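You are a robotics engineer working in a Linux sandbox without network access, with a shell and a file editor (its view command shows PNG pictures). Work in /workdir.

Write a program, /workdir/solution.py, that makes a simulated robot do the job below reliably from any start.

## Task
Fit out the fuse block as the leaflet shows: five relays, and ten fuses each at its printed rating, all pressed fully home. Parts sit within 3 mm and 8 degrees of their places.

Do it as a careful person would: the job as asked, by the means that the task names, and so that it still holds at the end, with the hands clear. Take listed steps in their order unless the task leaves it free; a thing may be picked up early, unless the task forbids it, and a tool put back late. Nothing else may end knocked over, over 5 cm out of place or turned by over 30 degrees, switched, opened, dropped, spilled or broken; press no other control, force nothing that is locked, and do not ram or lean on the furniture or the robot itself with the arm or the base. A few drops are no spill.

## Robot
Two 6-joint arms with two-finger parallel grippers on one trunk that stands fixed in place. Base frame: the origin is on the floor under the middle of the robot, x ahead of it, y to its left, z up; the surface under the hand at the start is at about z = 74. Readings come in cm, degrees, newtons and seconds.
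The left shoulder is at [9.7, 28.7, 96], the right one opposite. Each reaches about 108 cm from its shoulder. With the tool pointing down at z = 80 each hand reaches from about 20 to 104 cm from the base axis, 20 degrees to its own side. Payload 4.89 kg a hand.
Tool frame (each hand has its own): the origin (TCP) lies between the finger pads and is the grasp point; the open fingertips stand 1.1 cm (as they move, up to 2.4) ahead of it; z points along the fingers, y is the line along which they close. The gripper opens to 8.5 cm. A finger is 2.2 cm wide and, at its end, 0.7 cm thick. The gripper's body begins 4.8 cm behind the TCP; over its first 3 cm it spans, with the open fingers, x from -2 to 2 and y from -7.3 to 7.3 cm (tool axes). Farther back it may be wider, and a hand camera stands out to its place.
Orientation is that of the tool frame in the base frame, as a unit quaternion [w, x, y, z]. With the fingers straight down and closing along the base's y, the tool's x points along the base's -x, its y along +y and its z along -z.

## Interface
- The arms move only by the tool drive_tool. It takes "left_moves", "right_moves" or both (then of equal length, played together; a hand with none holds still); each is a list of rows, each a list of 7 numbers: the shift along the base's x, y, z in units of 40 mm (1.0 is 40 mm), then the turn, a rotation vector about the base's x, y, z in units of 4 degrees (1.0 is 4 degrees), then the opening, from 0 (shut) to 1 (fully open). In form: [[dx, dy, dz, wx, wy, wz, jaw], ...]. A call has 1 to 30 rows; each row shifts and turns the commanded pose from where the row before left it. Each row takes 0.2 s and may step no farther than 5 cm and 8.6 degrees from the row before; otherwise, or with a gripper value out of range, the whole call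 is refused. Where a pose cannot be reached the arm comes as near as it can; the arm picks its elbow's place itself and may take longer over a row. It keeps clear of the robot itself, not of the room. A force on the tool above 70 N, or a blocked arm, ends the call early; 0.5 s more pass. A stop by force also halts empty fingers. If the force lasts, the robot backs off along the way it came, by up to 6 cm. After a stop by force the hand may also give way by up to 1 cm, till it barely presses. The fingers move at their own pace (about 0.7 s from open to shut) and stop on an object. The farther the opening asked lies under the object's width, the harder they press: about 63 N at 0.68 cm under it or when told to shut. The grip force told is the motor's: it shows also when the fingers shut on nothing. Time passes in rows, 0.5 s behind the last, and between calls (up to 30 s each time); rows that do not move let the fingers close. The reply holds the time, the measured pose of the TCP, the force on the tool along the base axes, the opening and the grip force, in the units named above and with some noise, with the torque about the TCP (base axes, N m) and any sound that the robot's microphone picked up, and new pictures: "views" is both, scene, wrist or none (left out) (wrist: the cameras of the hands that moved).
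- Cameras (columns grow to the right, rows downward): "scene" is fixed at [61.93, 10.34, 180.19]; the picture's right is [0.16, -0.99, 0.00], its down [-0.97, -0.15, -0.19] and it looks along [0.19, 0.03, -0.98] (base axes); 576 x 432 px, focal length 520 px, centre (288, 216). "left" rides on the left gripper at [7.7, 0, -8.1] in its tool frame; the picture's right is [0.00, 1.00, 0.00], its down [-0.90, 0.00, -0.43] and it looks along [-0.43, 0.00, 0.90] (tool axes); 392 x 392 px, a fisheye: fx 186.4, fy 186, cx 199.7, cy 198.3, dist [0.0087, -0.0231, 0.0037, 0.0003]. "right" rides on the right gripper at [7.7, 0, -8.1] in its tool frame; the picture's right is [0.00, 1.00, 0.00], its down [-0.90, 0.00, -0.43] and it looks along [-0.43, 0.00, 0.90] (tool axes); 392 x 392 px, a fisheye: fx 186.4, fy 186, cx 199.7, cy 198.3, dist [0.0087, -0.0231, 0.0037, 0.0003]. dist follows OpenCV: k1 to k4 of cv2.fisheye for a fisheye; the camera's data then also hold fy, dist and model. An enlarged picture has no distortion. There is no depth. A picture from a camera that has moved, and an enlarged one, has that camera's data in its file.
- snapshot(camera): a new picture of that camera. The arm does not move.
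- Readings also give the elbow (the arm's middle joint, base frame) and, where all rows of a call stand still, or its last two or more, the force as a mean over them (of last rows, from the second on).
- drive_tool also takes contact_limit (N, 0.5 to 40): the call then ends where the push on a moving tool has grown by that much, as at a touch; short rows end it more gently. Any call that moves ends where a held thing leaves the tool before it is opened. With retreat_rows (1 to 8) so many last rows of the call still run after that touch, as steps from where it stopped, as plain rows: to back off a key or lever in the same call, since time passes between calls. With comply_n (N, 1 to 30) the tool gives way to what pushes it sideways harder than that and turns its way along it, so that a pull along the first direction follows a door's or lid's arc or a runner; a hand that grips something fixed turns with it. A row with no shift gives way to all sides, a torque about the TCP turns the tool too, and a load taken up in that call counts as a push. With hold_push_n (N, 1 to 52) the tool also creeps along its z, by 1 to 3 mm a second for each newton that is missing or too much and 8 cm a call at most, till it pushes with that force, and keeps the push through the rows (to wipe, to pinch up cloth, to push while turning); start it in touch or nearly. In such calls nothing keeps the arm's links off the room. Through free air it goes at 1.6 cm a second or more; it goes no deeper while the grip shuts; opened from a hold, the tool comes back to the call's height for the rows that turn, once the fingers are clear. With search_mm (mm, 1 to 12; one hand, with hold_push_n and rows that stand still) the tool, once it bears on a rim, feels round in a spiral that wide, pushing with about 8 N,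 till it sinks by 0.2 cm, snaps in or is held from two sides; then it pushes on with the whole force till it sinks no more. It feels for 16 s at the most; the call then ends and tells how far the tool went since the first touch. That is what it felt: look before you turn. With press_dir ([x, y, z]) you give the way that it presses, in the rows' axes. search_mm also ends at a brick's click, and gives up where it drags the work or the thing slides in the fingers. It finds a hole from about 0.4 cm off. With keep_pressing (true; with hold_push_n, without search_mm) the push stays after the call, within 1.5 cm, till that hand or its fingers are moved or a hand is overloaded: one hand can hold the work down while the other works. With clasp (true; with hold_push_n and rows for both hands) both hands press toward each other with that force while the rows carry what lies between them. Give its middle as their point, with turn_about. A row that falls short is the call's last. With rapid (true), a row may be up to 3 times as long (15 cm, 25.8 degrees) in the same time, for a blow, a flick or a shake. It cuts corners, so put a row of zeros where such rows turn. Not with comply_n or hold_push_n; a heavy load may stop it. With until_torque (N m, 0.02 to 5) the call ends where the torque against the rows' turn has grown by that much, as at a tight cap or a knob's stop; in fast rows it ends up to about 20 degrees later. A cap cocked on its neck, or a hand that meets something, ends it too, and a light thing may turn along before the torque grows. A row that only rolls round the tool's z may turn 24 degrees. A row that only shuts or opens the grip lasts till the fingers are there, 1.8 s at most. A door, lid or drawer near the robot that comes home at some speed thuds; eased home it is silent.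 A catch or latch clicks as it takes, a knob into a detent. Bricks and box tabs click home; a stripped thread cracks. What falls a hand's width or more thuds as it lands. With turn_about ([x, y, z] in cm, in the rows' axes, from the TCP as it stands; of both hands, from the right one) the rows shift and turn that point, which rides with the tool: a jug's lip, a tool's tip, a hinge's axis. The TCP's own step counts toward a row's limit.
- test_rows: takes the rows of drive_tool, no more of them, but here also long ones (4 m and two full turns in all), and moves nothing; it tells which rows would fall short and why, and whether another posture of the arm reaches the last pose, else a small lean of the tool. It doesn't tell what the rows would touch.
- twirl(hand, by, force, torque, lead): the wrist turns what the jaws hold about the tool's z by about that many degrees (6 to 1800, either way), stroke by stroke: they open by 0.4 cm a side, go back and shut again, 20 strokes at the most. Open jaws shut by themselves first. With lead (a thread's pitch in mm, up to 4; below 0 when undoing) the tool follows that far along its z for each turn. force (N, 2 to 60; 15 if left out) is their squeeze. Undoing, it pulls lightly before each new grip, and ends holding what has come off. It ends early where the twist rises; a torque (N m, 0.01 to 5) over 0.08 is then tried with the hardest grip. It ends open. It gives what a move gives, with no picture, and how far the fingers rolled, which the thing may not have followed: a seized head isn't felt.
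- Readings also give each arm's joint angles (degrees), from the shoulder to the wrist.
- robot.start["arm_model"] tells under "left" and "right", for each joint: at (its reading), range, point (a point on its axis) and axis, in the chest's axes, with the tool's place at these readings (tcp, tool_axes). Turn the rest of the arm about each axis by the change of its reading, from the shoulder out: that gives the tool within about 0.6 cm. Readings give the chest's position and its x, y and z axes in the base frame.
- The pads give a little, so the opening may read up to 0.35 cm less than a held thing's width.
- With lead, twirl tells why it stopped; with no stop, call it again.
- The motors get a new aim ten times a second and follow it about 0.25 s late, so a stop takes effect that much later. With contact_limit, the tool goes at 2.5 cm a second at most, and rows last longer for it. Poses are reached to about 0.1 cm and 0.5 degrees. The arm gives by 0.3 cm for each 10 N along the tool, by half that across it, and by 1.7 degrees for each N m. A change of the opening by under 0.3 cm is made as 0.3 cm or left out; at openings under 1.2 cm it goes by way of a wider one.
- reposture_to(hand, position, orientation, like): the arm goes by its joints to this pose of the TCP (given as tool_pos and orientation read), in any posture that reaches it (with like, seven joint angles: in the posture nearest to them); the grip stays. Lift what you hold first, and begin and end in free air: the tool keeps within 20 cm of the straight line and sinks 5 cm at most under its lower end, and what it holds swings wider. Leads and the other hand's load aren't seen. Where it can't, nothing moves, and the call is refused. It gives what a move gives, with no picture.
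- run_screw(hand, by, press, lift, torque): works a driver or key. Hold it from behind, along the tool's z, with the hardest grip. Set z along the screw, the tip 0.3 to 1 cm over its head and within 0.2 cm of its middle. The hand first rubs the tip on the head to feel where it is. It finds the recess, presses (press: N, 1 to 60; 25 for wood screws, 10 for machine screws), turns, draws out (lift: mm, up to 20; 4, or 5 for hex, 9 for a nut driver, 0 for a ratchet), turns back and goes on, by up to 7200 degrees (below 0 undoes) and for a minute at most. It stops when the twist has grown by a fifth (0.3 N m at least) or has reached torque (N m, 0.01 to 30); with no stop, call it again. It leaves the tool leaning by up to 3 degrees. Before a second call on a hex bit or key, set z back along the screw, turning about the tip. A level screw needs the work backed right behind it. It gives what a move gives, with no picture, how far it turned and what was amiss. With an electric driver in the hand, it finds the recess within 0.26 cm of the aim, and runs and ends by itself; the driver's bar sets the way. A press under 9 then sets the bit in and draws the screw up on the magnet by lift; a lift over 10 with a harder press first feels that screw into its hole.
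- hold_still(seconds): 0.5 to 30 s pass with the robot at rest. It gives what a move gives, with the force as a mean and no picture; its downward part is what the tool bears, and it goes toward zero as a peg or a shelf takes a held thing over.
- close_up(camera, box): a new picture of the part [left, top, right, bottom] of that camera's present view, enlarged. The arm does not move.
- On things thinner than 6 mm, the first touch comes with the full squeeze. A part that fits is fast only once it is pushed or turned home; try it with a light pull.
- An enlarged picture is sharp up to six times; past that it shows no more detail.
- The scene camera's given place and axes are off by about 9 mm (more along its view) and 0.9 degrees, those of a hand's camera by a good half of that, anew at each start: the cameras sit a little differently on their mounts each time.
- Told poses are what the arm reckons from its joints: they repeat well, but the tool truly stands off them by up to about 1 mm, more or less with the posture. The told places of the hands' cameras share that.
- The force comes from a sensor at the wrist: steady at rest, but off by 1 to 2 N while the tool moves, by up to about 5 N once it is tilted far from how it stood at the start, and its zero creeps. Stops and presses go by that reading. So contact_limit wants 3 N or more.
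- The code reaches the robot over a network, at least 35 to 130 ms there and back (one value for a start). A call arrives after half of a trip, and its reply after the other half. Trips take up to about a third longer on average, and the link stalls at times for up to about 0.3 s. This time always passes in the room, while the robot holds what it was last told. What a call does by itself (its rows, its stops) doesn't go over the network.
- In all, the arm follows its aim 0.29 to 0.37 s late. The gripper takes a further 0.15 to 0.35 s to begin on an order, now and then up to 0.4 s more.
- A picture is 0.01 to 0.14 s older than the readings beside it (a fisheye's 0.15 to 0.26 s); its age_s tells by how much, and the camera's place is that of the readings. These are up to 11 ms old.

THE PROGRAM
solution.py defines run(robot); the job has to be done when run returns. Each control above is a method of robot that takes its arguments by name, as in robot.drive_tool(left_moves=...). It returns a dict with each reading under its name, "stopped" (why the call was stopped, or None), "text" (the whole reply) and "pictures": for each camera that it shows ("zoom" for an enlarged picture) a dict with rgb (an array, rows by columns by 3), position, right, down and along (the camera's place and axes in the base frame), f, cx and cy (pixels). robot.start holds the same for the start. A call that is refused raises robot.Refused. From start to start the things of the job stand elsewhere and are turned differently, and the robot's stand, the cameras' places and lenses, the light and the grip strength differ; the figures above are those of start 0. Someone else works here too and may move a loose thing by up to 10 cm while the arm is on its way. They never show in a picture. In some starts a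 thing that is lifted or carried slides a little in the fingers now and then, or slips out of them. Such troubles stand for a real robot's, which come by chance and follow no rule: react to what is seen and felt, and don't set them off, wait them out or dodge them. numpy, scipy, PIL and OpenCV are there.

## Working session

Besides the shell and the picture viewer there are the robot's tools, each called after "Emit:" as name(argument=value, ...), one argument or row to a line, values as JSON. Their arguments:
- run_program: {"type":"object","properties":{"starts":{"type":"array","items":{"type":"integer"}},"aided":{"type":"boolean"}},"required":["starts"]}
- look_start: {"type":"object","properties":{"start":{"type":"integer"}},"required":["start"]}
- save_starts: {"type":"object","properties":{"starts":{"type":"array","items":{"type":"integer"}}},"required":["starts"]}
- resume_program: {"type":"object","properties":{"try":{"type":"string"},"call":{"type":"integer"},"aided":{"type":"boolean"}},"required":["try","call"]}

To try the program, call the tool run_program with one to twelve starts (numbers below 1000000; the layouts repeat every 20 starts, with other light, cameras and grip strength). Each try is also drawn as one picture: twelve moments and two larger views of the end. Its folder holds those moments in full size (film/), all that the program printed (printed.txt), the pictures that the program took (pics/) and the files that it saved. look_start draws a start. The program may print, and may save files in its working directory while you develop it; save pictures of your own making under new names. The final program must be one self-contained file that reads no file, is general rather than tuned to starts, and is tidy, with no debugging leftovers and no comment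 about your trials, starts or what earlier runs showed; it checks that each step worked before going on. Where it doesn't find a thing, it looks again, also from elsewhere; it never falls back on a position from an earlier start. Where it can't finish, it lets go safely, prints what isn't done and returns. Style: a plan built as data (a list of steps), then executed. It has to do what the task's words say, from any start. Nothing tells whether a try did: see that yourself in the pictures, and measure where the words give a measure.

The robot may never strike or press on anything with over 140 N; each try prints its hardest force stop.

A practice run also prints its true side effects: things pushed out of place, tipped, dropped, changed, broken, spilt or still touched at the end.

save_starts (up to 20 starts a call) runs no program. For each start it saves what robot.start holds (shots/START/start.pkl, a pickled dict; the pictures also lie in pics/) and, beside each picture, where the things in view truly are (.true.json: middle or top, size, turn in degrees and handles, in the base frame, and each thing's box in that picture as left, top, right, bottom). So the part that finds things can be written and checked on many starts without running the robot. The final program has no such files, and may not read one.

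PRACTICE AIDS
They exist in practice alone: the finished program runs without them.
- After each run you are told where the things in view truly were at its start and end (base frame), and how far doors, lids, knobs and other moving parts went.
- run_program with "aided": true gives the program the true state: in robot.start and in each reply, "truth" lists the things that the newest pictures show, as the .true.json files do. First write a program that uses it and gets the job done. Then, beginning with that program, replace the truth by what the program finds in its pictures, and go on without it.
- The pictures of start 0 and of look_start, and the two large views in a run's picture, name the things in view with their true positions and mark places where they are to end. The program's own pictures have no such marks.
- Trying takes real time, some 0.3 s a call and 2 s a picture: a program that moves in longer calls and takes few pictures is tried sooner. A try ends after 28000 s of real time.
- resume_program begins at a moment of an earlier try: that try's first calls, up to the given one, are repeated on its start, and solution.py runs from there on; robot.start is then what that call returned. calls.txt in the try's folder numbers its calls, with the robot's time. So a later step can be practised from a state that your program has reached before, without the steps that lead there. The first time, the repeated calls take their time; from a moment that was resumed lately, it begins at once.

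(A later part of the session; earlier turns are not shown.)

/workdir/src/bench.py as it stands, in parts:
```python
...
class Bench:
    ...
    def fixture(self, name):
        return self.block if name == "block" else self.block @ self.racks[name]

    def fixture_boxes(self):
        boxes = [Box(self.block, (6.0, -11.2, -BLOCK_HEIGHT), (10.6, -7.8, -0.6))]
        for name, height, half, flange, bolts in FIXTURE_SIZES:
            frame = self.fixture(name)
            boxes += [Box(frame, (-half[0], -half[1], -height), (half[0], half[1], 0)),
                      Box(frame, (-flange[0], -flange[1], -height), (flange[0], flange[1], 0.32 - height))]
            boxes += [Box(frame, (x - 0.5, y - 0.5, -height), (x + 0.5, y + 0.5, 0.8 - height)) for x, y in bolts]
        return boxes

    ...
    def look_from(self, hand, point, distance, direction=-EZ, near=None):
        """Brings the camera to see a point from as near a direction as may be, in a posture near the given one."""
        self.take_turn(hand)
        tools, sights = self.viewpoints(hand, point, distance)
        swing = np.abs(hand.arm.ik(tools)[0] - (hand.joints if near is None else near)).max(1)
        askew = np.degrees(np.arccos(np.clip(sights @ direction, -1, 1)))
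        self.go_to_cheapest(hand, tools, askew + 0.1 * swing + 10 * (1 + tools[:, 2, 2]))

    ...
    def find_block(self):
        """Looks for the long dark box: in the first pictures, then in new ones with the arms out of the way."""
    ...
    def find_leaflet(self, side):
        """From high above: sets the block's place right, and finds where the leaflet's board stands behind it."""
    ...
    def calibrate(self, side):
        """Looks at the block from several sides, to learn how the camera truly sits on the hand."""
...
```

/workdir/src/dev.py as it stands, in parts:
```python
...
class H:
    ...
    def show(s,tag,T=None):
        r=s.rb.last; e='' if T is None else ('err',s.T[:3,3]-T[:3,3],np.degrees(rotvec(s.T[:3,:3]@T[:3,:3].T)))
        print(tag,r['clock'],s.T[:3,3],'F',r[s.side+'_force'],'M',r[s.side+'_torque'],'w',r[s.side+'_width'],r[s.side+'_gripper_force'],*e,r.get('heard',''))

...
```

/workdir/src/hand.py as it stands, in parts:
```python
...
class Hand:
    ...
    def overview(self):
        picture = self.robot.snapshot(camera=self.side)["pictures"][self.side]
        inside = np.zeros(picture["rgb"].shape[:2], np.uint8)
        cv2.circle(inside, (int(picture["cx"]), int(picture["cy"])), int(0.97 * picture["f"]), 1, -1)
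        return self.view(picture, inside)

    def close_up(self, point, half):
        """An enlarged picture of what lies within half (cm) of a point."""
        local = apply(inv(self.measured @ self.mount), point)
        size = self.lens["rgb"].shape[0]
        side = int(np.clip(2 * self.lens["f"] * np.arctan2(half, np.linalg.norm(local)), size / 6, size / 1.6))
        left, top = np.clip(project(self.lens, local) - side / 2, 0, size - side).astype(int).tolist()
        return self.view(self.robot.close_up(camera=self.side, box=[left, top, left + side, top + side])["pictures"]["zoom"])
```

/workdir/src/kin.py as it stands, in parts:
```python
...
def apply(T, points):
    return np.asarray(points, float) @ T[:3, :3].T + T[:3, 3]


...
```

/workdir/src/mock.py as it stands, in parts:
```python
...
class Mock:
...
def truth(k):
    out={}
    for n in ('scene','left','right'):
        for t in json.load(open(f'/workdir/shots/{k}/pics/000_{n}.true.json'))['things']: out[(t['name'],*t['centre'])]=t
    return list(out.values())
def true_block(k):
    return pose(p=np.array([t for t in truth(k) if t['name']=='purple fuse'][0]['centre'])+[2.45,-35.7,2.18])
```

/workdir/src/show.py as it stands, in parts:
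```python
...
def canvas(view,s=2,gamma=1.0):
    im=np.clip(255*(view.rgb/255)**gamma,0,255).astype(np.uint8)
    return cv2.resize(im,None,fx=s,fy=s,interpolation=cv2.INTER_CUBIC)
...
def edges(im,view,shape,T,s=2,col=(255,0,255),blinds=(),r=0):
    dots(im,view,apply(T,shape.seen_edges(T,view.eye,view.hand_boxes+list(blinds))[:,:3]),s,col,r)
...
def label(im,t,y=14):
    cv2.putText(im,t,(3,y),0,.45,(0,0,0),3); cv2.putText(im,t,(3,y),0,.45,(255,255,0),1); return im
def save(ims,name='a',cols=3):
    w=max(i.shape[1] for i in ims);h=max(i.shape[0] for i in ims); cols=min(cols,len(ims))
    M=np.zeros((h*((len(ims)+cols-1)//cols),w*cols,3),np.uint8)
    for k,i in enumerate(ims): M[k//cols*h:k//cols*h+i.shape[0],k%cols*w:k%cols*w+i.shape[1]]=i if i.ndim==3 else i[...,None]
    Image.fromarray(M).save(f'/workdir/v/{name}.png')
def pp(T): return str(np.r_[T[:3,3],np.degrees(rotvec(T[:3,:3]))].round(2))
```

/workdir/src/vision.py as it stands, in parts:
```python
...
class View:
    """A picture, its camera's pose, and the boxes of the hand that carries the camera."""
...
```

View /workdir/v/a.png

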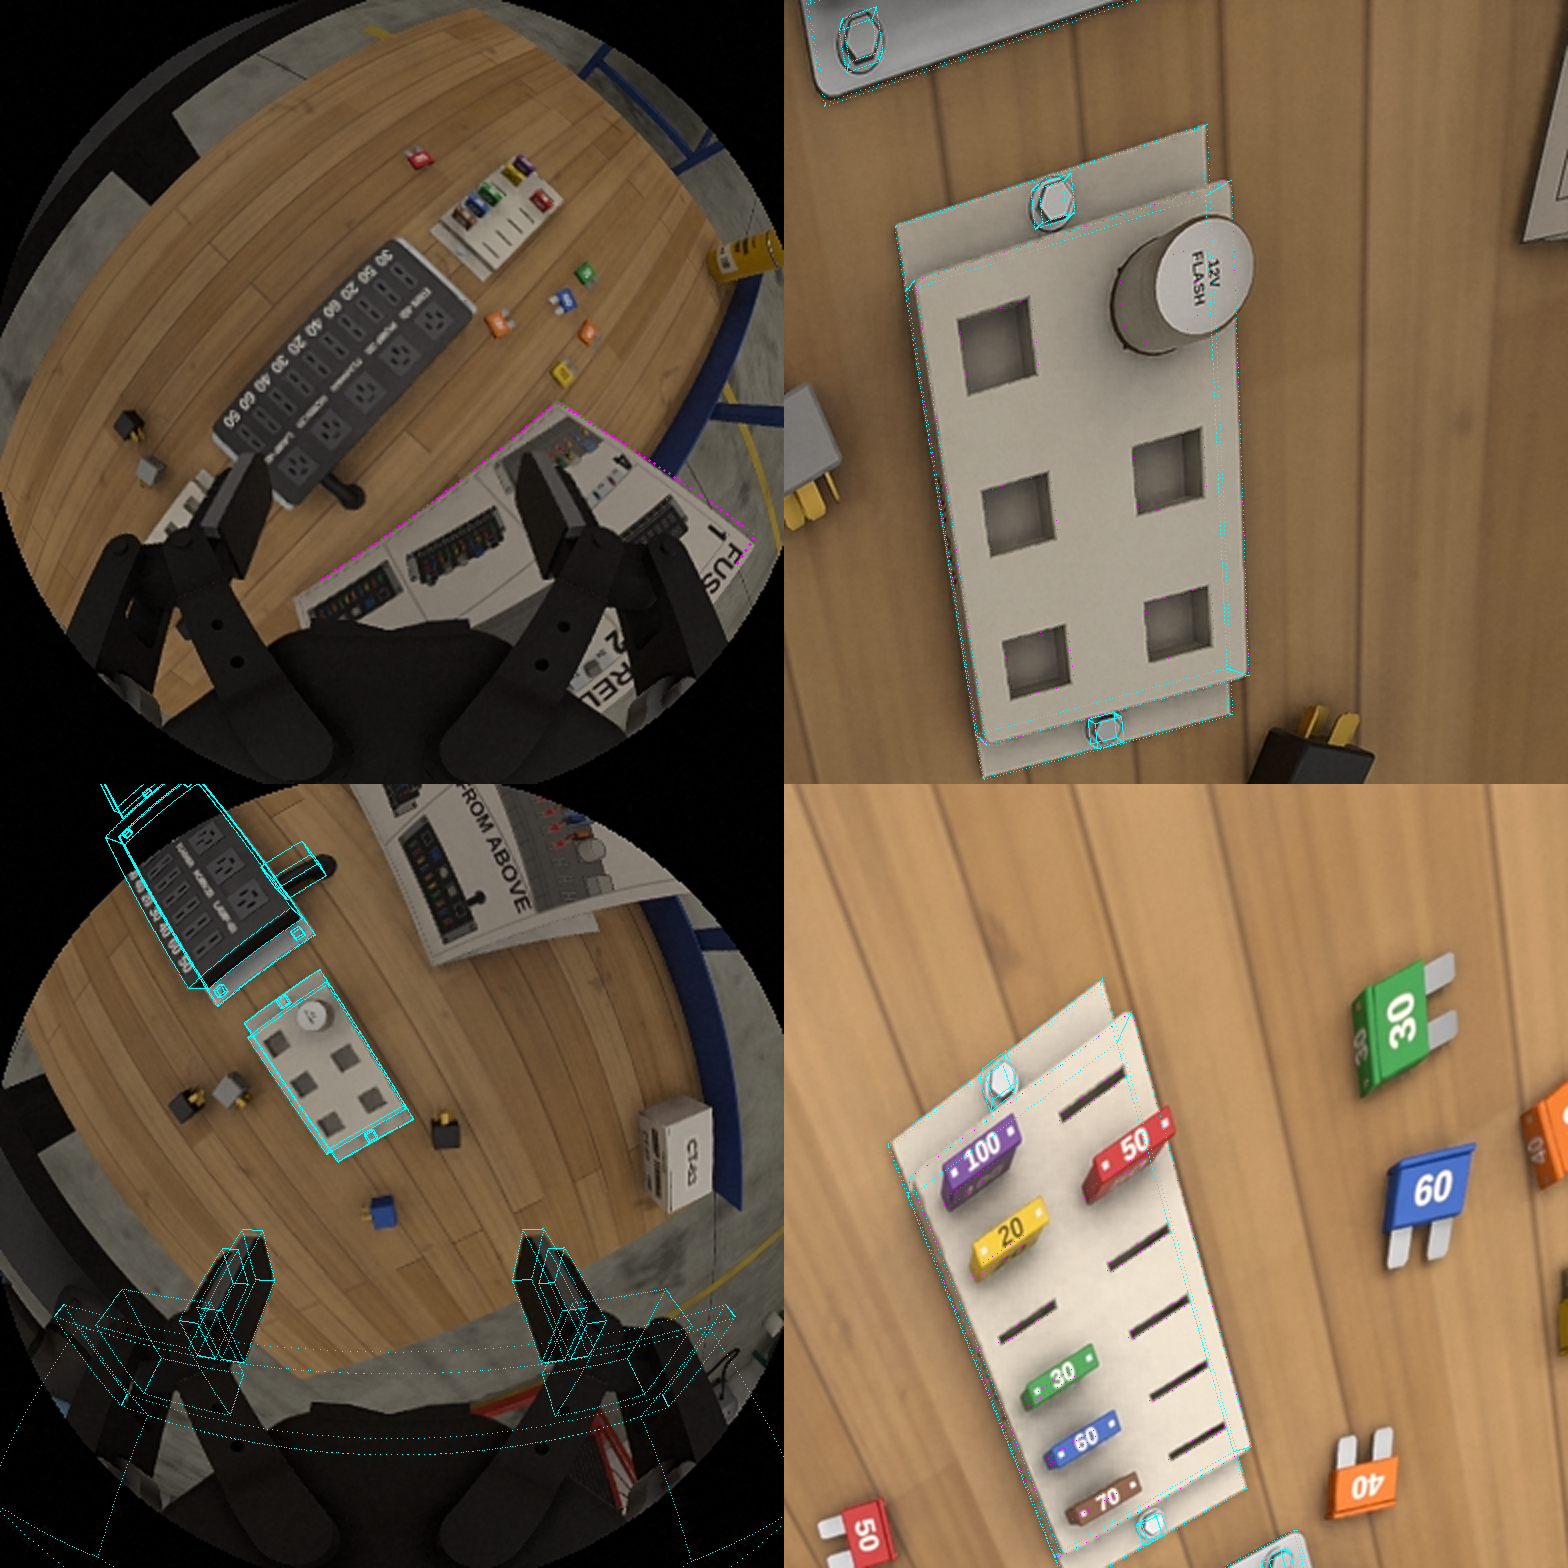

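```bash
cd /workdir
sed -i 's/boxes = \[Box(self.block, (6.0, -11.2, -BLOCK_HEIGHT), (10.6, -7.8, -0.6))\]/boxes = [Box(self.block, (6.0, -11.2, -BLOCK_HEIGHT), (12.2, -7.8, -0.6))]/' src/bench.py
cat > solution.py <<'E'
import sys; sys.path.insert(0,'/workdir/src')
from bench import *
import pickle
from show import pp
class B(Bench):
    def note(s,tag,view,*a):
        s.notes.append((tag,view if tag!='calib' else None,a))
def run(robot):
    b=B(robot); b.notes=[]; out={}
    try:
        b.find_block()
        b.find_leaflet('right')
        for side in ('right','left'):
            b.calibrate(side); out[side]=(b.block,b.hands[side].correction)
            s=1 if side=='left' else -1; h=b.hands[side]; seen={}
            for p in ((-12,s*26,-BLOCK_HEIGHT),(9,s*28,-BLOCK_HEIGHT)):
                b.look_from(h,apply(b.block,p),38); b.notes.append(('over',h.overview(),(side,)))
                b.notes.append(('rack',h.close_up(b.fixture('holder' if s>0 else 'tray')[:3,3],10),(side,)))
                tr=robot.snapshot(camera=side)['truth']; b.notes.append(('truth',None,tr))
                for t in tr:
                    if ('fuse' in t['name'])==(s>0):
                        seen[tuple(t['centre'])]=t
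                        if t['tilt']>20: b.notes.append(('part',h.close_up(np.array(t['centre']),5),(side,t)))
            ts=list(seen.values())
            for t in (ts if s<0 else [t for t in ts if t['tilt']<20][:1]+[t for t in ts if 20<t['tilt']<87.5][:2]):
                b.look_from(h,np.array(t['centre']),17); b.notes.append(('near',h.close_up(np.array(t['centre']),4),(side,t)))
    finally:
        for n in b.notes:
            if n[1] is not None: n[1].rgb=n[1].smooth=None
        pickle.dump((b.notes,b.block,b.leaflet,out),open('notes.pkl','wb'))
E
```

```text
(no output)
```

Emit:
run_program(
  starts=[100,101,103,105,106,108,109,112,113,114,116,119],
  aided=true,
)

```text
start 100: the program ran to its end; ended at 120 s after 101 calls; force stops 0; side effects: none; picture: runs/009_start100/film.png
truly, at the start (base frame, cm): green fuse middle [101.3, 37.6, 74.4], turned -3.0 degrees; red fuse middle [84.0, 35.5, 76.2], turned -90.0 degrees; yellow fuse middle [96.8, 24.1, 74.4], turned -67.0 degrees; blue fuse middle [72.3, 29.4, 74.4], turned -61.0 degrees; orange fuse middle [89.0, 40.7, 76.2], turned -90.0 degrees; yellow fuse middle [84.0, 38.1, 76.2], turned -90.0 degrees; green fuse middle [77.4, 37.7, 74.4], turned -79.0 degrees; orange fuse middle [86.3, 21.5, 74.7], turned 90.0 degrees; blue fuse middle [89.0, 32.9, 76.2], turned -90.0 degrees; red fuse middle [89.0, 38.1, 76.2], turned -90.0 degrees; black relay middle [96.1, -20.4, 75.4], turned 59.0 degrees; blue relay middle [84.0, -29.2, 76.5], turned -90.0 degrees; round flasher relay middle [96.3, -11.6, 75.5], turned -145.0 degrees; grey relay middle [73.7, -1.4, 75.4], turned -145.0 degrees; black relay middle [84.0, -24.2, 76.5], turned -90.0 degrees; purple fuse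 middle [84.0, 40.7, 76.2], turned -90.0 degrees
truly, at the end (base frame, cm): green fuse middle [101.3, 37.6, 74.4], turned -3.0 degrees; red fuse middle [84.0, 35.5, 76.2], turned -90.0 degrees; yellow fuse middle [96.8, 24.1, 74.4], turned -67.0 degrees; blue fuse middle [72.3, 29.4, 74.4], turned -61.0 degrees; orange fuse middle [89.0, 40.7, 76.2], turned -90.0 degrees; yellow fuse middle [84.0, 38.1, 76.2], turned -90.0 degrees; green fuse middle [77.4, 37.7, 74.4], turned -79.0 degrees; orange fuse middle [86.3, 21.5, 74.7], turned 90.0 degrees; blue fuse middle [89.0, 32.9, 76.2], turned -90.0 degrees; red fuse middle [89.0, 38.1, 76.2], turned -90.0 degrees; black relay middle [96.1, -20.4, 75.4], turned 59.0 degrees; blue relay middle [84.0, -29.2, 76.5], turned -90.0 degrees; round flasher relay middle [96.3, -11.6, 75.5], turned -145.0 degrees; grey relay middle [73.7, -1.4, 75.4], turned -145.0 degrees; black relay middle [84.0, -24.2, 76.5], turned -90.0 degrees; brown fuse middle [84.0, 27.7, 76.2], turned -90.0 degrees

start 101: the program ran to its end; ended at 122 s after 107 calls; force stops 0; side effects: none; picture: runs/009_start101/film.png
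truly, at the start (base frame, cm): green fuse middle [74.0, 30.5, 76.2], turned -90.0 degrees; red fuse middle [69.0, 30.5, 76.2], turned -90.0 degrees; yellow fuse middle [87.8, 22.7, 74.4], turned 3.0 degrees; blue fuse middle [53.5, 24.4, 74.4], turned 42.0 degrees; orange fuse middle [78.9, 43.9, 74.4], turned 20.0 degrees; yellow fuse middle [57.1, 30.2, 74.4], turned 77.0 degrees; green fuse middle [69.0, 27.9, 76.2], turned -90.0 degrees; orange fuse middle [88.1, 28.0, 74.4], turned -66.0 degrees; blue fuse middle [74.0, 27.9, 76.2], turned -90.0 degrees; red fuse middle [74.0, 33.1, 76.2], turned -90.0 degrees; black relay middle [74.0, -29.2, 76.5], turned -90.0 degrees; blue relay middle [74.3, -44.4, 75.4], turned -22.0 degrees; round flasher relay middle [69.6, -18.1, 75.5], turned 116.0 degrees; grey relay middle [59.6, -25.1, 75.4], turned -123.0 degrees; black relay middle [50.0, -23.3, 75.4], turned 107.0 degrees; purple fuse middle [69.0, 35.7, 76.2], turned -90.0 degrees
truly, at the end (base frame, cm): green fuse middle [74.0, 30.5, 76.2], turned -90.0 degrees; red fuse middle [69.0, 30.5, 76.2], turned -90.0 degrees; yellow fuse middle [87.8, 22.7, 74.4], turned 3.0 degrees; blue fuse middle [53.5, 24.4, 74.4], turned 42.0 degrees; orange fuse middle [78.9, 43.9, 74.4], turned 20.0 degrees; yellow fuse middle [57.1, 30.2, 74.4], turned 77.0 degrees; green fuse middle [69.0, 27.9, 76.2], turned -90.0 degrees; orange fuse middle [88.1, 28.0, 74.4], turned -66.0 degrees; blue fuse middle [74.0, 27.9, 76.2], turned -90.0 degrees; red fuse middle [74.0, 33.1, 76.2], turned -90.0 degrees; black relay middle [74.0, -29.2, 76.5], turned -90.0 degrees; blue relay middle [74.3, -44.4, 75.4], turned -22.0 degrees; round flasher relay middle [69.6, -18.1,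 75.5], turned 116.0 degrees; grey relay middle [59.6, -25.1, 75.4], turned -123.0 degrees; black relay middle [50.0, -23.3, 75.4], turned 107.0 degrees; brown fuse middle [69.0, 22.7, 76.2], turned -90.0 degrees

start 103: the program ran to its end; ended at 141 s after 109 calls; force stops 0; side effects: none; picture: runs/009_start103/film.png
truly, at the start (base frame, cm): green fuse middle [84.0, 15.5, 76.2], turned -90.0 degrees; red fuse middle [65.3, 15.2, 74.4], turned 69.0 degrees; yellow fuse middle [89.5, 6.2, 74.4], turned 97.0 degrees; blue fuse middle [67.4, 4.1, 74.4], turned 95.0 degrees; orange fuse middle [84.0, 20.7, 76.2], turned -90.0 degrees; yellow fuse middle [79.0, 18.1, 76.2], turned -90.0 degrees; green fuse middle [79.0, 12.9, 76.2], turned -90.0 degrees; orange fuse middle [83.9, 4.1, 74.6], turned -99.0 degrees; blue fuse middle [99.5, 1.4, 74.4], turned -115.0 degrees; red fuse middle [84.0, 18.1, 76.2], turned -90.0 degrees; black relay middle [84.0, -44.2, 76.5], turned -90.0 degrees; blue relay middle [61.1, -37.3, 75.4], turned -91.0 degrees; round flasher relay middle [82.2, -32.9, 75.5], turned -19.0 degrees; grey relay middle [66.5, -30.5, 75.4], turned -14.0 degrees; black relay middle [70.2, -41.9, 75.4], turned -130.0 degrees; purple fuse middle [79.0, 20.7, 76.2], turned -90.0 degrees
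truly, at the end (base frame, cm): green fuse middle [84.0, 15.5, 76.2], turned -90.0 degrees; red fuse middle [65.3, 15.2, 74.4], turned 69.0 degrees; yellow fuse middle [89.5, 6.2, 74.4], turned 97.0 degrees; blue fuse middle [67.4, 4.1, 74.4], turned 95.0 degrees; orange fuse middle [84.0, 20.7, 76.2], turned -90.0 degrees; yellow fuse middle [79.0, 18.1, 76.2], turned -90.0 degrees; green fuse middle [79.0, 12.9, 76.2], turned -90.0 degrees; orange fuse middle [83.9, 4.1, 74.6], turned -99.0 degrees; blue fuse middle [99.5, 1.4, 74.4], turned -115.0 degrees; red fuse middle [84.0, 18.1, 76.2], turned -90.0 degrees; black relay middle [84.0, -44.2, 76.5], turned -90.0 degrees; blue relay middle [61.1, -37.3, 75.4], turned -91.0 degrees; round flasher relay middle [82.2, -32.9, 75.5], turned -19.0 degrees; grey relay middle [66.5, -30.5, 75.4], turned -14.0 degrees; black relay middle [70.2, -41.9, 75.4], turned -130.0 degrees; brown fuse middle [79.0, 7.7, 76.2], turned -90.0 degrees

start 105: the program crashed; ended at 70 s after 46 calls; force stops 0; side effects: none; picture: runs/009_start105/film.png
truly, at the start (base frame, cm): green fuse middle [86.4, 34.3, 74.4], turned 61.0 degrees; red fuse middle [64.0, 35.5, 76.2], turned -90.0 degrees; yellow fuse middle [70.3, 23.3, 74.5], turned -89.0 degrees; blue fuse middle [60.2, 24.0, 74.5], turned -103.0 degrees; orange fuse middle [79.9, 35.7, 74.4], turned 90.0 degrees; yellow fuse middle [64.0, 38.1, 76.2], turned -90.0 degrees; green fuse middle [64.0, 32.9, 76.2], turned -90.0 degrees; orange fuse middle [78.0, 18.0, 74.4], turned 129.0 degrees; blue fuse middle [79.1, 29.5, 74.4], turned 15.0 degrees; red fuse middle [74.8, 38.3, 74.4], turned -71.0 degrees; black relay middle [84.8, -24.4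, 75.4], turned 122.0 degrees; blue relay middle [45.2, -29.9, 75.4], turned -160.0 degrees; round flasher relay middle [70.3, -13.6, 75.5], turned -53.0 degrees; grey relay middle [47.6, -8.7, 75.4], turned 173.0 degrees; black relay middle [55.2, -22.7, 75.4], turned -131.0 degrees; purple fuse middle [64.0, 40.7, 76.2], turned -90.0 degrees
truly, at the end (base frame, cm): green fuse middle [86.4, 34.3, 74.4], turned 61.0 degrees; red fuse middle [64.0, 35.5, 76.2], turned -90.0 degrees; yellow fuse middle [70.3, 23.3, 74.5], turned -89.0 degrees; blue fuse middle [60.2, 24.0, 74.5], turned -103.0 degrees; orange fuse middle [79.9, 35.7, 74.4], turned 90.0 degrees; yellow fuse middle [64.0, 38.1, 76.2], turned -90.0 degrees; green fuse middle [64.0, 32.9, 76.2], turned -90.0 degrees; orange fuse middle [78.0, 18.0, 74.4], turned 129.0 degrees; blue fuse middle [79.1, 29.5, 74.4], turned 15.0 degrees; red fuse middle [74.8, 38.3, 74.4], turned -71.0 degrees; black relay middle [84.8, -24.4, 75.4], turned 122.0 degrees; blue relay middle [45.2, -29.9, 75.4], turned -160.0 degrees; round flasher relay middle [70.3, -13.6, 75.5], turned -53.0 degrees; grey relay middle [47.6, -8.7, 75.4], turned 173.0 degrees; black relay middle [55.2, -22.7, 75.4], turned -131.0 degrees; brown fuse middle [64.0, 27.7, 76.2], turned -90.0 degrees
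Traceback (most recent call last):
  File "solution.py", line 14, in run
    b.calibrate(side); out[side]=(b.block,b.hands[side].correction)
    ~~~~~~~~~~~^^^^^^
  File "/workdir/src/bench.py", line 213, in calibrate
    raise Trouble(f"the {side} camera doesn't make out the block's slots")
hand.Trouble: the right camera doesn't make out the block's slots

start 106: the program ran to its end; ended at 126 s after 106 calls; force stops 0; side effects: none; picture: runs/009_start106/film.png
truly, at the start (base frame, cm): green fuse middle [85.2, 21.9, 74.4], turned 140.0 degrees; red fuse middle [69.0, 15.5, 76.2], turned -90.0 degrees; yellow fuse middle [71.6, 2.0, 74.6], turned 90.0 degrees; blue fuse middle [69.0, 10.3, 76.2], turned -90.0 degrees; orange fuse middle [91.8, 21.4, 74.4], turned -49.0 degrees; yellow fuse middle [69.0, 18.1, 76.2], turned -90.0 degrees; green fuse middle [69.0, 12.9, 76.2], turned -90.0 degrees; orange fuse middle [82.0, -1.7, 74.4], turned -144.0 degrees; blue fuse middle [84.9, 7.9, 74.4], turned 174.0 degrees; red fuse middle [74.0, 18.1, 76.2], turned -90.0 degrees; black relay middle [74.0, -44.2, 76.5], turned -90.0 degrees; blue relay middle [58.8, -48.4, 75.4], turned 13.0 degrees; round flasher relay middle [74.2, -33.8, 75.5], turned 108.0 degrees; grey relay middle [58.2, -29.7, 75.4], turned 131.0 degrees; black relay middle [54.7, -37.2, 75.4], turned 133.0 degrees; purple fuse middle [69.0, 20.7, 76.2], turned -90.0 degrees
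truly, at the end (base frame, cm): green fuse middle [85.2, 21.9, 74.4], turned 140.0 degrees; red fuse middle [69.0, 15.5, 76.2], turned -90.0 degrees; yellow fuse middle [71.6, 2.0, 74.6], turned 90.0 degrees; blue fuse middle [69.0, 10.3, 76.2], turned -90.0 degrees; orange fuse middle [91.8, 21.4, 74.4], turned -49.0 degrees; yellow fuse middle [69.0, 18.1, 76.2], turned -90.0 degrees; green fuse middle [69.0, 12.9, 76.2], turned -90.0 degrees; orange fuse middle [82.0, -1.7, 74.4], turned -144.0 degrees; blue fuse middle [84.9, 7.9, 74.4], turned 174.0 degrees; red fuse middle [74.0, 18.1, 76.2], turned -90.0 degrees; black relay middle [74.0, -44.2, 76.5], turned -90.0 degrees; blue relay middle [58.8, -48.4, 75.4], turned 13.0 degrees; round flasher relay middle [74.2, -33.8, 75.5], turned 108.0 degrees; grey relay middle [58.2, -29.7, 75.4], turned 131.0 degrees; black relay middle [54.7, -37.2, 75.4], turned 133.0 degrees; brown fuse middle [69.0, 7.7, 76.2], turned -90.0 degrees

start 108: the program ran to its end; ended at 128 s after 107 calls; force stops 0; side effects: none; picture: runs/009_start108/film.png
truly, at the start (base frame, cm): green fuse middle [64.0, 30.5, 76.2], turned -90.0 degrees; red fuse middle [59.0, 30.5, 76.2], turned -90.0 degrees; yellow fuse middle [60.6, 17.7, 74.6], turned 103.0 degrees; blue fuse middle [59.0, 25.3, 76.2], turned -90.0 degrees; orange fuse middle [65.1, 42.5, 74.4], turned 167.0 degrees; yellow fuse middle [59.0, 33.1, 76.2], turned -90.0 degrees; green fuse middle [59.0, 27.9, 76.2], turned -90.0 degrees; orange fuse middle [78.3, 20.2, 74.4], turned 87.0 degrees; blue fuse middle [64.0, 27.9, 76.2], turned -90.0 degrees; red fuse middle [80.5, 31.7, 74.4], turned 14.0 degrees; black relay middle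 [71.8, -20.0, 75.4], turned 86.0 degrees; blue relay middle [46.2, -32.5, 75.4], turned -67.0 degrees; round flasher relay middle [65.5, -18.7, 75.5], turned -67.0 degrees; grey relay middle [53.8, -20.4, 75.4], turned -49.0 degrees; black relay middle [59.0, -29.2, 76.5], turned -90.0 degrees; purple fuse middle [59.0, 35.7, 76.2], turned -90.0 degrees
truly, at the end (base frame, cm): green fuse middle [64.0, 30.5, 76.2], turned -90.0 degrees; red fuse middle [59.0, 30.5, 76.2], turned -90.0 degrees; yellow fuse middle [60.6, 17.7, 74.6], turned 103.0 degrees; blue fuse middle [59.0, 25.3, 76.2], turned -90.0 degrees; orange fuse middle [65.1, 42.5, 74.4], turned 167.0 degrees; yellow fuse middle [59.0, 33.1, 76.2], turned -90.0 degrees; green fuse middle [59.0, 27.9, 76.2], turned -90.0 degrees; orange fuse middle [78.3, 20.2, 74.4], turned 87.0 degrees; blue fuse middle [64.0, 27.9, 76.2], turned -90.0 degrees; red fuse middle [80.5, 31.7, 74.4], turned 14.0 degrees; black relay middle [71.8, -20.0, 75.4], turned 86.0 degrees; blue relay middle [46.2, -32.5, 75.4], turned -67.0 degrees; round flasher relay middle [65.5, -18.7, 75.5], turned -67.0 degrees; grey relay middle [53.8, -20.4, 75.4], turned -49.0 degrees; black relay middle [59.0, -29.2, 76.5], turned -90.0 degrees; brown fuse middle [59.0, 22.7, 76.2], turned -90.0 degrees

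start 109: the program ran to its end; ended at 121 s after 99 calls; force stops 0; side effects: none; picture: runs/009_start109/film.png
truly, at the start (base frame, cm): green fuse middle [80.4, 16.7, 74.4], turned 147.0 degrees; red fuse middle [69.0, 25.5, 76.2], turned -90.0 degrees; yellow fuse middle [82.8, -2.8, 74.4], turned 130.0 degrees; blue fuse middle [69.0, 20.3, 76.2], turned -90.0 degrees; orange fuse middle [81.4, 36.0, 74.4], turned -145.0 degrees; yellow fuse middle [69.0, 28.1, 76.2], turned -90.0 degrees; green fuse middle [69.0, 22.9, 76.2], turned -90.0 degrees; orange fuse middle [85.0, 6.1, 74.4], turned 169.0 degrees; blue fuse middle [74.0, 22.9, 76.2], turned -90.0 degrees; red fuse middle [74.0, 28.1, 76.2], turned -90.0 degrees; black relay middle [74.0, -34.2, 76.5], turned -90.0 degrees; blue relay middle [58.3, -31.3, 75.4], turned -67.0 degrees; round flasher relay middle [81.3, -23.6, 75.5], turned 52.0 degrees; grey relay middle [71.1, -21.6, 75.7], turned -98.0 degrees; black relay middle [69.0, -34.2, 76.5], turned -90.0 degrees; purple fuse middle [69.0, 30.7, 76.2], turned -90.0 degrees
truly, at the end (base frame, cm): green fuse middle [80.4, 16.7, 74.4], turned 147.0 degrees; red fuse middle [69.0, 25.5, 76.2], turned -90.0 degrees; yellow fuse middle [82.8, -2.8, 74.4], turned 130.0 degrees; blue fuse middle [69.0, 20.3, 76.2], turned -90.0 degrees; orange fuse middle [81.4, 36.0, 74.4], turned -145.0 degrees; yellow fuse middle [69.0, 28.1, 76.2], turned -90.0 degrees; green fuse middle [69.0, 22.9, 76.2], turned -90.0 degrees; orange fuse middle [85.0, 6.1, 74.4], turned 169.0 degrees; blue fuse middle [74.0, 22.9, 76.2], turned -90.0 degrees; red fuse middle [74.0, 28.1, 76.2], turned -90.0 degrees; black relay middle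 [74.0, -34.2, 76.5], turned -90.0 degrees; blue relay middle [58.3, -31.3, 75.4], turned -67.0 degrees; round flasher relay middle [81.3, -23.6, 75.5], turned 52.0 degrees; grey relay middle [71.1, -21.6, 75.7], turned -98.0 degrees; black relay middle [69.0, -34.2, 76.5], turned -90.0 degrees; brown fuse middle [69.0, 17.7, 76.2], turned -90.0 degrees

start 112: the program ran to its end; ended at 133 s after 111 calls; force stops 0; side effects: none; picture: runs/009_start112/film.png
truly, at the start (base frame, cm): green fuse middle [84.0, 20.5, 76.2], turned -90.0 degrees; red fuse middle [79.0, 20.5, 76.2], turned -90.0 degrees; yellow fuse middle [83.6, 8.0, 74.6], turned 90.0 degrees; blue fuse middle [79.0, 15.3, 76.2], turned -90.0 degrees; orange fuse middle [97.4, 24.6, 74.4], turned 40.0 degrees; yellow fuse middle [68.5, 23.1, 74.4], turned 160.0 degrees; green fuse middle [71.6, 4.3, 74.4], turned 27.0 degrees; orange fuse middle [88.9, 6.3, 74.6], turned 1.0 degrees; blue fuse middle [99.3, 13.3, 74.4], turned 130.0 degrees; red fuse middle [90.8, 24.8, 74.4], turned 105.0 degrees; black relay middle [84.0, -39.2, 76.5], turned -90.0 degrees; blue relay middle [62.9, -40.9, 75.4], turned 17.0 degrees; round flasher relay middle [82.3, -28.8, 75.5], turned -83.0 degrees; grey relay middle [70.7, -33.3, 75.4], turned 113.0 degrees; black relay middle [79.0, -39.2, 76.5], turned -90.0 degrees; purple fuse middle [79.0, 25.7, 76.2], turned -90.0 degrees
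truly, at the end (base frame, cm): green fuse middle [84.0, 20.5, 76.2], turned -90.0 degrees; red fuse middle [79.0, 20.5, 76.2], turned -90.0 degrees; yellow fuse middle [83.6, 8.0, 74.6], turned 90.0 degrees; blue fuse middle [79.0, 15.3, 76.2], turned -90.0 degrees; orange fuse middle [97.4, 24.6, 74.4], turned 40.0 degrees; yellow fuse middle [68.5, 23.1, 74.4], turned 160.0 degrees; green fuse middle [71.6, 4.3, 74.4], turned 27.0 degrees; orange fuse middle [88.9, 6.3, 74.6], turned 1.0 degrees; blue fuse middle [99.3, 13.3, 74.4], turned 130.0 degrees; red fuse middle [90.8, 24.8, 74.4], turned 105.0 degrees; black relay middle [84.0, -39.2, 76.5], turned -90.0 degrees; blue relay middle [62.9, -40.9, 75.4], turned 17.0 degrees; round flasher relay middle [82.3, -28.8, 75.5], turned -83.0 degrees; grey relay middle [70.7, -33.3, 75.4], turned 113.0 degrees; black relay middle [79.0, -39.2, 76.5], turned -90.0 degrees; brown fuse middle [79.0, 12.7, 76.2], turned -90.0 degrees

start 113: the program ran to its end; ended at 159 s after 124 calls; force stops 0; side effects: none; picture: runs/009_start113/film.png
truly, at the start (base frame, cm): green fuse middle [102.4, 18.4, 74.4], turned 44.0 degrees; red fuse middle [84.0, 20.5, 76.2], turned -90.0 degrees; yellow fuse middle [88.7, 6.4, 74.7], turned 90.0 degrees; blue fuse middle [71.5, -4.6, 74.4], turned -172.0 degrees; orange fuse middle [107.3, 24.6, 74.4], turned 90.0 degrees; yellow fuse middle [84.0, 23.1, 76.2], turned -90.0 degrees; green fuse middle [84.0, 17.9, 76.2], turned -90.0 degrees; orange fuse middle [96.9, 5.0, 74.4], turned -178.0 degrees; blue fuse middle [92.9, 16.2, 74.4], turned 180.0 degrees; red fuse middle [98.4, 12.5, 74.4], turned 167.0 degrees; black relay middle [97.3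, -41.9, 75.4], turned -116.0 degrees; blue relay middle [84.0, -44.2, 76.5], turned -90.0 degrees; round flasher relay middle [99.1, -30.5, 75.5], turned -75.0 degrees; grey relay middle [79.1, -29.9, 75.4], turned -141.0 degrees; black relay middle [84.0, -39.2, 76.5], turned -90.0 degrees; purple fuse middle [84.0, 25.7, 76.2], turned -90.0 degrees
truly, at the end (base frame, cm): green fuse middle [102.4, 18.4, 74.4], turned 44.0 degrees; red fuse middle [84.0, 20.5, 76.2], turned -90.0 degrees; yellow fuse middle [88.7, 6.4, 74.7], turned 90.0 degrees; blue fuse middle [71.5, -4.6, 74.4], turned -172.0 degrees; orange fuse middle [107.3, 24.6, 74.4], turned 90.0 degrees; yellow fuse middle [84.0, 23.1, 76.2], turned -90.0 degrees; green fuse middle [84.0, 17.9, 76.2], turned -90.0 degrees; orange fuse middle [96.9, 5.0, 74.4], turned -178.0 degrees; blue fuse middle [92.9, 16.2, 74.4], turned 180.0 degrees; red fuse middle [98.4, 12.5, 74.4], turned 167.0 degrees; black relay middle [97.3, -41.9, 75.4], turned -116.0 degrees; blue relay middle [84.0, -44.2, 76.5], turned -90.0 degrees; round flasher relay middle [99.1, -30.5, 75.5], turned -75.0 degrees; grey relay middle [79.1, -29.9, 75.4], turned -141.0 degrees; black relay middle [84.0, -39.2, 76.5], turned -90.0 degrees; brown fuse middle [84.0, 12.7, 76.2], turned -90.0 degrees

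start 114: the program ran to its end; ended at 132 s after 107 calls; force stops 0; side effects: none; picture: runs/009_start114/film.png
truly, at the start (base frame, cm): green fuse middle [74.0, 25.5, 76.2], turned -90.0 degrees; red fuse middle [69.0, 25.5, 76.2], turned -90.0 degrees; yellow fuse middle [74.0, 17.7, 76.2], turned -90.0 degrees; blue fuse middle [69.0, 20.3, 76.2], turned -90.0 degrees; orange fuse middle [91.7, 20.8, 74.4], turned -143.0 degrees; yellow fuse middle [61.8, 34.7, 74.4], turned 66.0 degrees; green fuse middle [59.8, 13.6, 74.4], turned 141.0 degrees; orange fuse middle [74.0, 20.3, 76.2], turned -90.0 degrees; blue fuse middle [83.9, 20.0, 74.4], turned 17.0 degrees; red fuse middle [79.4, 38.6, 74.4], turned -160.0 degrees; black relay middle [74.0, -34.2, 76.5], turned -90.0 degrees; blue relay middle [57.6, -39.4, 75.4], turned -94.0 degrees; round flasher relay middle [83.1, -27.6, 75.5], turned 107.0 degrees; grey relay middle [61.9, -23.3, 75.4], turned 36.0 degrees; black relay middle [69.0, -34.2, 76.5], turned -90.0 degrees; purple fuse middle [69.0, 30.7, 76.2], turned -90.0 degrees
truly, at the end (base frame, cm): green fuse middle [74.0, 25.5, 76.2], turned -90.0 degrees; red fuse middle [69.0, 25.5, 76.2], turned -90.0 degrees; yellow fuse middle [74.0, 17.7, 76.2], turned -90.0 degrees; blue fuse middle [69.0, 20.3, 76.2], turned -90.0 degrees; orange fuse middle [91.7, 20.8, 74.4], turned -143.0 degrees; yellow fuse middle [61.8, 34.7, 74.4], turned 66.0 degrees; green fuse middle [59.8, 13.6, 74.4], turned 141.0 degrees; orange fuse middle [74.0, 20.3, 76.2], turned -90.0 degrees; blue fuse middle [83.9, 20.0, 74.4], turned 17.0 degrees; red fuse middle [79.4, 38.6, 74.4], turned -160.0 degrees; black relay middle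 [74.0, -34.2, 76.5], turned -90.0 degrees; blue relay middle [57.6, -39.4, 75.4], turned -94.0 degrees; round flasher relay middle [83.1, -27.6, 75.5], turned 107.0 degrees; grey relay middle [61.9, -23.3, 75.4], turned 36.0 degrees; black relay middle [69.0, -34.2, 76.5], turned -90.0 degrees; brown fuse middle [69.0, 17.7, 76.2], turned -90.0 degrees

start 116: the program ran to its end; ended at 129 s after 111 calls; force stops 0; side effects: none; picture: runs/009_start116/film.png
truly, at the start (base frame, cm): green fuse middle [82.6, 27.0, 74.4], turned -146.0 degrees; red fuse middle [56.6, 27.2, 74.4], turned -173.0 degrees; yellow fuse middle [74.7, 15.3, 74.4], turned -105.0 degrees; blue fuse middle [45.2, 12.8, 74.4], turned -61.0 degrees; orange fuse middle [78.2, 41.7, 74.4], turned 63.0 degrees; yellow fuse middle [45.1, 33.5, 74.4], turned 140.0 degrees; green fuse middle [64.0, 22.9, 76.2], turned -90.0 degrees; orange fuse middle [69.0, 20.3, 76.2], turned -90.0 degrees; blue fuse middle [69.0, 22.9, 76.2], turned -90.0 degrees; red fuse middle [81.3, 34.5, 74.4], turned -18.0 degrees; black relay middle [69.0, -34.2, 76.5], turned -90.0 degrees; blue relay middle [77.2, -35.2, 75.4], turned 141.0 degrees; round flasher relay middle [69.0, -29.2, 76.8], turned -90.0 degrees; grey relay middle [63.4, -22.9, 75.5], turned -90.0 degrees; black relay middle [54.2, -39.7, 75.4], turned -109.0 degrees; purple fuse middle [64.0, 30.7, 76.2], turned -90.0 degrees
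truly, at the end (base frame, cm): green fuse middle [82.6, 27.0, 74.4], turned -146.0 degrees; red fuse middle [56.6, 27.2, 74.4], turned -173.0 degrees; yellow fuse middle [74.7, 15.3, 74.4], turned -105.0 degrees; blue fuse middle [45.2, 12.8, 74.4], turned -61.0 degrees; orange fuse middle [78.2, 41.7, 74.4], turned 63.0 degrees; yellow fuse middle [45.1, 33.5, 74.4], turned 140.0 degrees; green fuse middle [64.0, 22.9, 76.2], turned -90.0 degrees; orange fuse middle [69.0, 20.3, 76.2], turned -90.0 degrees; blue fuse middle [69.0, 22.9, 76.2], turned -90.0 degrees; red fuse middle [81.3, 34.5, 74.4], turned -18.0 degrees; black relay middle [69.0, -34.2, 76.5], turned -90.0 degrees; blue relay middle [77.2, -35.2, 75.4], turned 141.0 degrees; round flasher relay middle [69.0, -29.2, 76.8], turned -90.0 degrees; grey relay middle [63.4, -22.9, 75.5], turned -90.0 degrees; black relay middle [54.2, -39.7, 75.4], turned -109.0 degrees; purple fuse middle [64.0, 30.7, 76.2], turned -90.0 degrees

start 119: the program ran to its end; ended at 135 s after 111 calls; force stops 0; side effects: none; picture: runs/009_start119/film.png
truly, at the start (base frame, cm): green fuse middle [93.5, 40.2, 74.4], turned -109.0 degrees; red fuse middle [74.0, 35.5, 76.2], turned -90.0 degrees; yellow fuse middle [83.1, 25.1, 74.4], turned 158.0 degrees; blue fuse middle [74.0, 30.3, 76.2], turned -90.0 degrees; orange fuse middle [83.5, 46.8, 74.4], turned -75.0 degrees; yellow fuse middle [76.6, 45.7, 74.5], turned 139.0 degrees; green fuse middle [74.0, 32.9, 76.2], turned -90.0 degrees; orange fuse middle [91.1, 32.7, 74.4], turned -178.0 degrees; blue fuse middle [84.2, 35.8, 74.4], turned 26.0 degrees; red fuse middle [83.7, 41.8, 74.4], turned 83.0 degrees; black relay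 middle [87.0, -19.6, 75.4], turned 165.0 degrees; blue relay middle [70.8, -36.8, 75.4], turned 79.0 degrees; round flasher relay middle [80.5, -13.4, 75.5], turned 85.0 degrees; grey relay middle [74.0, -19.2, 76.5], turned -90.0 degrees; black relay middle [74.0, -24.2, 76.5], turned -90.0 degrees; purple fuse middle [74.0, 40.7, 76.2], turned -90.0 degrees
truly, at the end (base frame, cm): green fuse middle [93.5, 40.2, 74.4], turned -109.0 degrees; red fuse middle [74.0, 35.5, 76.2], turned -90.0 degrees; yellow fuse middle [83.1, 25.1, 74.4], turned 158.0 degrees; blue fuse middle [74.0, 30.3, 76.2], turned -90.0 degrees; orange fuse middle [83.5, 46.8, 74.4], turned -75.0 degrees; yellow fuse middle [76.6, 45.7, 74.5], turned 139.0 degrees; green fuse middle [74.0, 32.9, 76.2], turned -90.0 degrees; orange fuse middle [91.1, 32.7, 74.4], turned -178.0 degrees; blue fuse middle [84.2, 35.8, 74.4], turned 26.0 degrees; red fuse middle [83.7, 41.8, 74.4], turned 83.0 degrees; black relay middle [87.0, -19.6, 75.4], turned 165.0 degrees; blue relay middle [70.8, -36.8, 75.4], turned 79.0 degrees; round flasher relay middle [80.5, -13.4, 75.5], turned 85.0 degrees; grey relay middle [74.0, -19.2, 76.5], turned -90.0 degrees; black relay middle [74.0, -24.2, 76.5], turned -90.0 degrees; purple fuse middle [74.0, 40.7, 76.2], turned -90.0 degrees
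```

```bash
cd /workdir
cat > src/data.py <<'E'
from mock import *
from bench import *
RUNS=sorted(glob.glob('/workdir/runs/009_start*'))
def load(run):
    notes,block,leaf,out=pickle.load(open(f'{run}/notes.pkl','rb'))
    notes=[(t,None if v is None else View(v.lens,v.T,v.hand_boxes,v.inside),a) for t,v,a in notes]
    return notes,block,leaf,out,int(run.split('start')[1])
E
cat > t.py <<'E'
import sys; sys.path.insert(0,'src')
from data import *
ims=[]
for run in RUNS:
    notes,block,leaf,out,k=load(run); tb=true_block(k%20)
    print(k,[round(a[0],2) for t,v,a in notes if t=='calib'],[round(a[0],3) for t,v,a in notes if t=='mount'][6::7])
    print('   ',[(round(a[0],2),round(a[1],2)) for t,v,a in notes if t=='leaflet'],pp(leaf),[(o[0][:3,3]-tb[:3,3]).round(2) for o in out.values()])
    for t,v,a in notes:
        if t=='leaflet':
            im=canvas(v,1); edges(im,v,LEAFLET,a[2],1,r=1); ims.append(label(im,str(k)))
    if k==105: print([pp(a[1]) for t,v,a in notes if t=='calib'][:3])
save(ims,'a',4)
E
python t.py; ls runs/009_start105/pics | head
```

```text
100 [0.85, 0.86, 0.86, 0.93, 0.95, 0.9, 0.94, 0.95, 0.97, 0.96, 0.97, 0.98, 0.89, 0.96] [np.float64(0.012), np.float64(0.012)]
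    [(0.48, 0.65)] [18.56  3.   -4.37  0.    0.   -9.06] [array([ 0.05,  0.09, -0.03]), array([ 0.05, -0.06,  0.03])]
101 [0.88, 0.89, 0.88, 0.96, 0.97, 0.94, 0.96, 0.96, 0.96, 0.97, 0.98, 0.98, 0.92, 0.98] [np.float64(0.011), np.float64(0.012)]
    [(0.4, 0.79)] [12.72 -9.88 -4.38  0.    0.   -8.38] [array([0.08, 0.09, 0.12]), array([-0.03,  0.03, -0.04])]
103 [0.78, 0.8, 0.87, 0.91, 0.93, 0.87, 0.92, 0.97, 0.98, 0.98, 0.97, 0.99, 0.9, 0.98] [np.float64(0.012), np.float64(0.009)]
    [(0.56, 0.38)] [25.97 -7.06 -4.37  0.    0.   -1.26] [array([ 0.11, -0.01,  0.05]), array([ 0.03, -0.04,  0.  ])]
105 [0.18, 0.18, 0.2, 0.23, 0.16, 0.22, 0.17, 0.17, 0.18, 0.2, 0.21, 0.17, 0.21, 0.18] []
    [(0.43, 0.96)] [20.53  3.24 -4.39  0.    0.    3.95] []
['[66.41  5.37 77.75  0.27 -0.35  0.51]', '[66.43  5.17 77.83 -0.27 -0.19 -0.55]', '[66.08  5.24 77.52 -0.86  0.54  0.1 ]']
106 [0.95, 0.95, 0.95, 0.98, 0.98, 0.96, 0.98, 0.92, 0.93, 0.93, 0.92, 0.94, 0.83, 0.94] [np.float64(0.011), np.float64(0.01)]
    [(0.56, 0.6)] [ 28.15   5.68  -4.38   0.     0.   -11.97] [array([0.03, 0.01, 0.02]), array([0.07, 0.05, 0.08])]
108 [0.94, 0.94, 0.93, 0.98, 0.99, 0.97, 0.98, 0.97, 0.98, 0.99, 0.98, 0.99, 0.91, 0.98] [np.float64(0.009), np.float64(0.012)]
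    [(0.39, 0.97)] [15.33 -8.17 -4.38  0.    0.   -2.54] [array([0.05, 0.02, 0.02]), array([0.11, 0.01, 0.06])]
109 [0.93, 0.93, 0.94, 0.98, 0.98, 0.96, 0.98, 0.96, 0.96, 0.96, 0.97, 0.98, 0.89, 0.98] [np.float64(0.011), np.float64(0.016)]
    [(0.48, 0.61)] [28.96 13.88 -4.37  0.    0.    1.36] [array([ 0.09,  0.  , -0.  ]), array([-0.04, -0.03, -0.01])]
112 [0.94, 0.95, 0.94, 0.98, 0.98, 0.96, 0.98, 0.96, 0.96, 0.97, 0.97, 0.98, 0.89, 0.97] [np.float64(0.009), np.float64(0.009)]
    [(0.5, 0.44)] [25.34 -8.92 -4.36  0.    0.    2.9 ] [array([ 0.07, -0.04,  0.04]), array([0.09, 0.05, 0.07])]
113 [0.16, 0.19, 0.27, 0.18, 0.23, 0.86, 0.93, 0.9, 0.87, 0.91, 0.97, 0.97, 0.94, 0.96, 0.93, 0.94, 0.97, 0.84, 0.95] [np.float64(0.011), np.float64(0.011)]
    [(0.87, 0.44)] [ 32.05  14.6   -4.39   0.     0.   -14.02] [array([0.01, 0.06, 0.01]), array([ 0.  , -0.07,  0.1 ])]
114 [0.93, 0.91, 0.94, 0.97, 0.98, 0.95, 0.97, 0.95, 0.94, 0.96, 0.97, 0.98, 0.9, 0.98] [np.float64(0.011), np.float64(0.011)]
    [(0.32, 0.73), (0.66, 0.46)] [ 30.65 -10.77  -4.37   0.     0.   -11.54] [array([0.03, 0.  , 0.01]), array([0.15, 0.05, 0.07])]
116 [0.89, 0.88, 0.88, 0.96, 0.96, 0.95, 0.96, 0.22, 0.94, 0.97, 0.95, 0.97, 0.88, 0.97, 0.94] [np.float64(0.01), np.float64(0.007)]
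    [(0.61, 0.46)] [25.23  6.91 -4.38  0.    0.    0.37] [array([ 0.03, -0.01,  0.05]), array([0.04, 0.02, 0.04])]
119 [0.83, 0.79, 0.85, 0.91, 0.93, 0.89, 0.89, 0.97, 0.98, 0.97, 0.98, 0.99, 0.91, 0.97] [np.float64(0.014), np.float64(0.009)]
    [(0.68, 0.66)] [29.99  2.81 -4.37  0.    0.   -8.13] [array([ 0.06, -0.03,  0.05]), array([ 0.07, -0.01, -0.03])]
000_left.json
000_left.png
000_right.json
000_right.png
000_scene.json
000_scene.png
005_right.json
005_right.png
009_zoom.json
009_zoom.png
```

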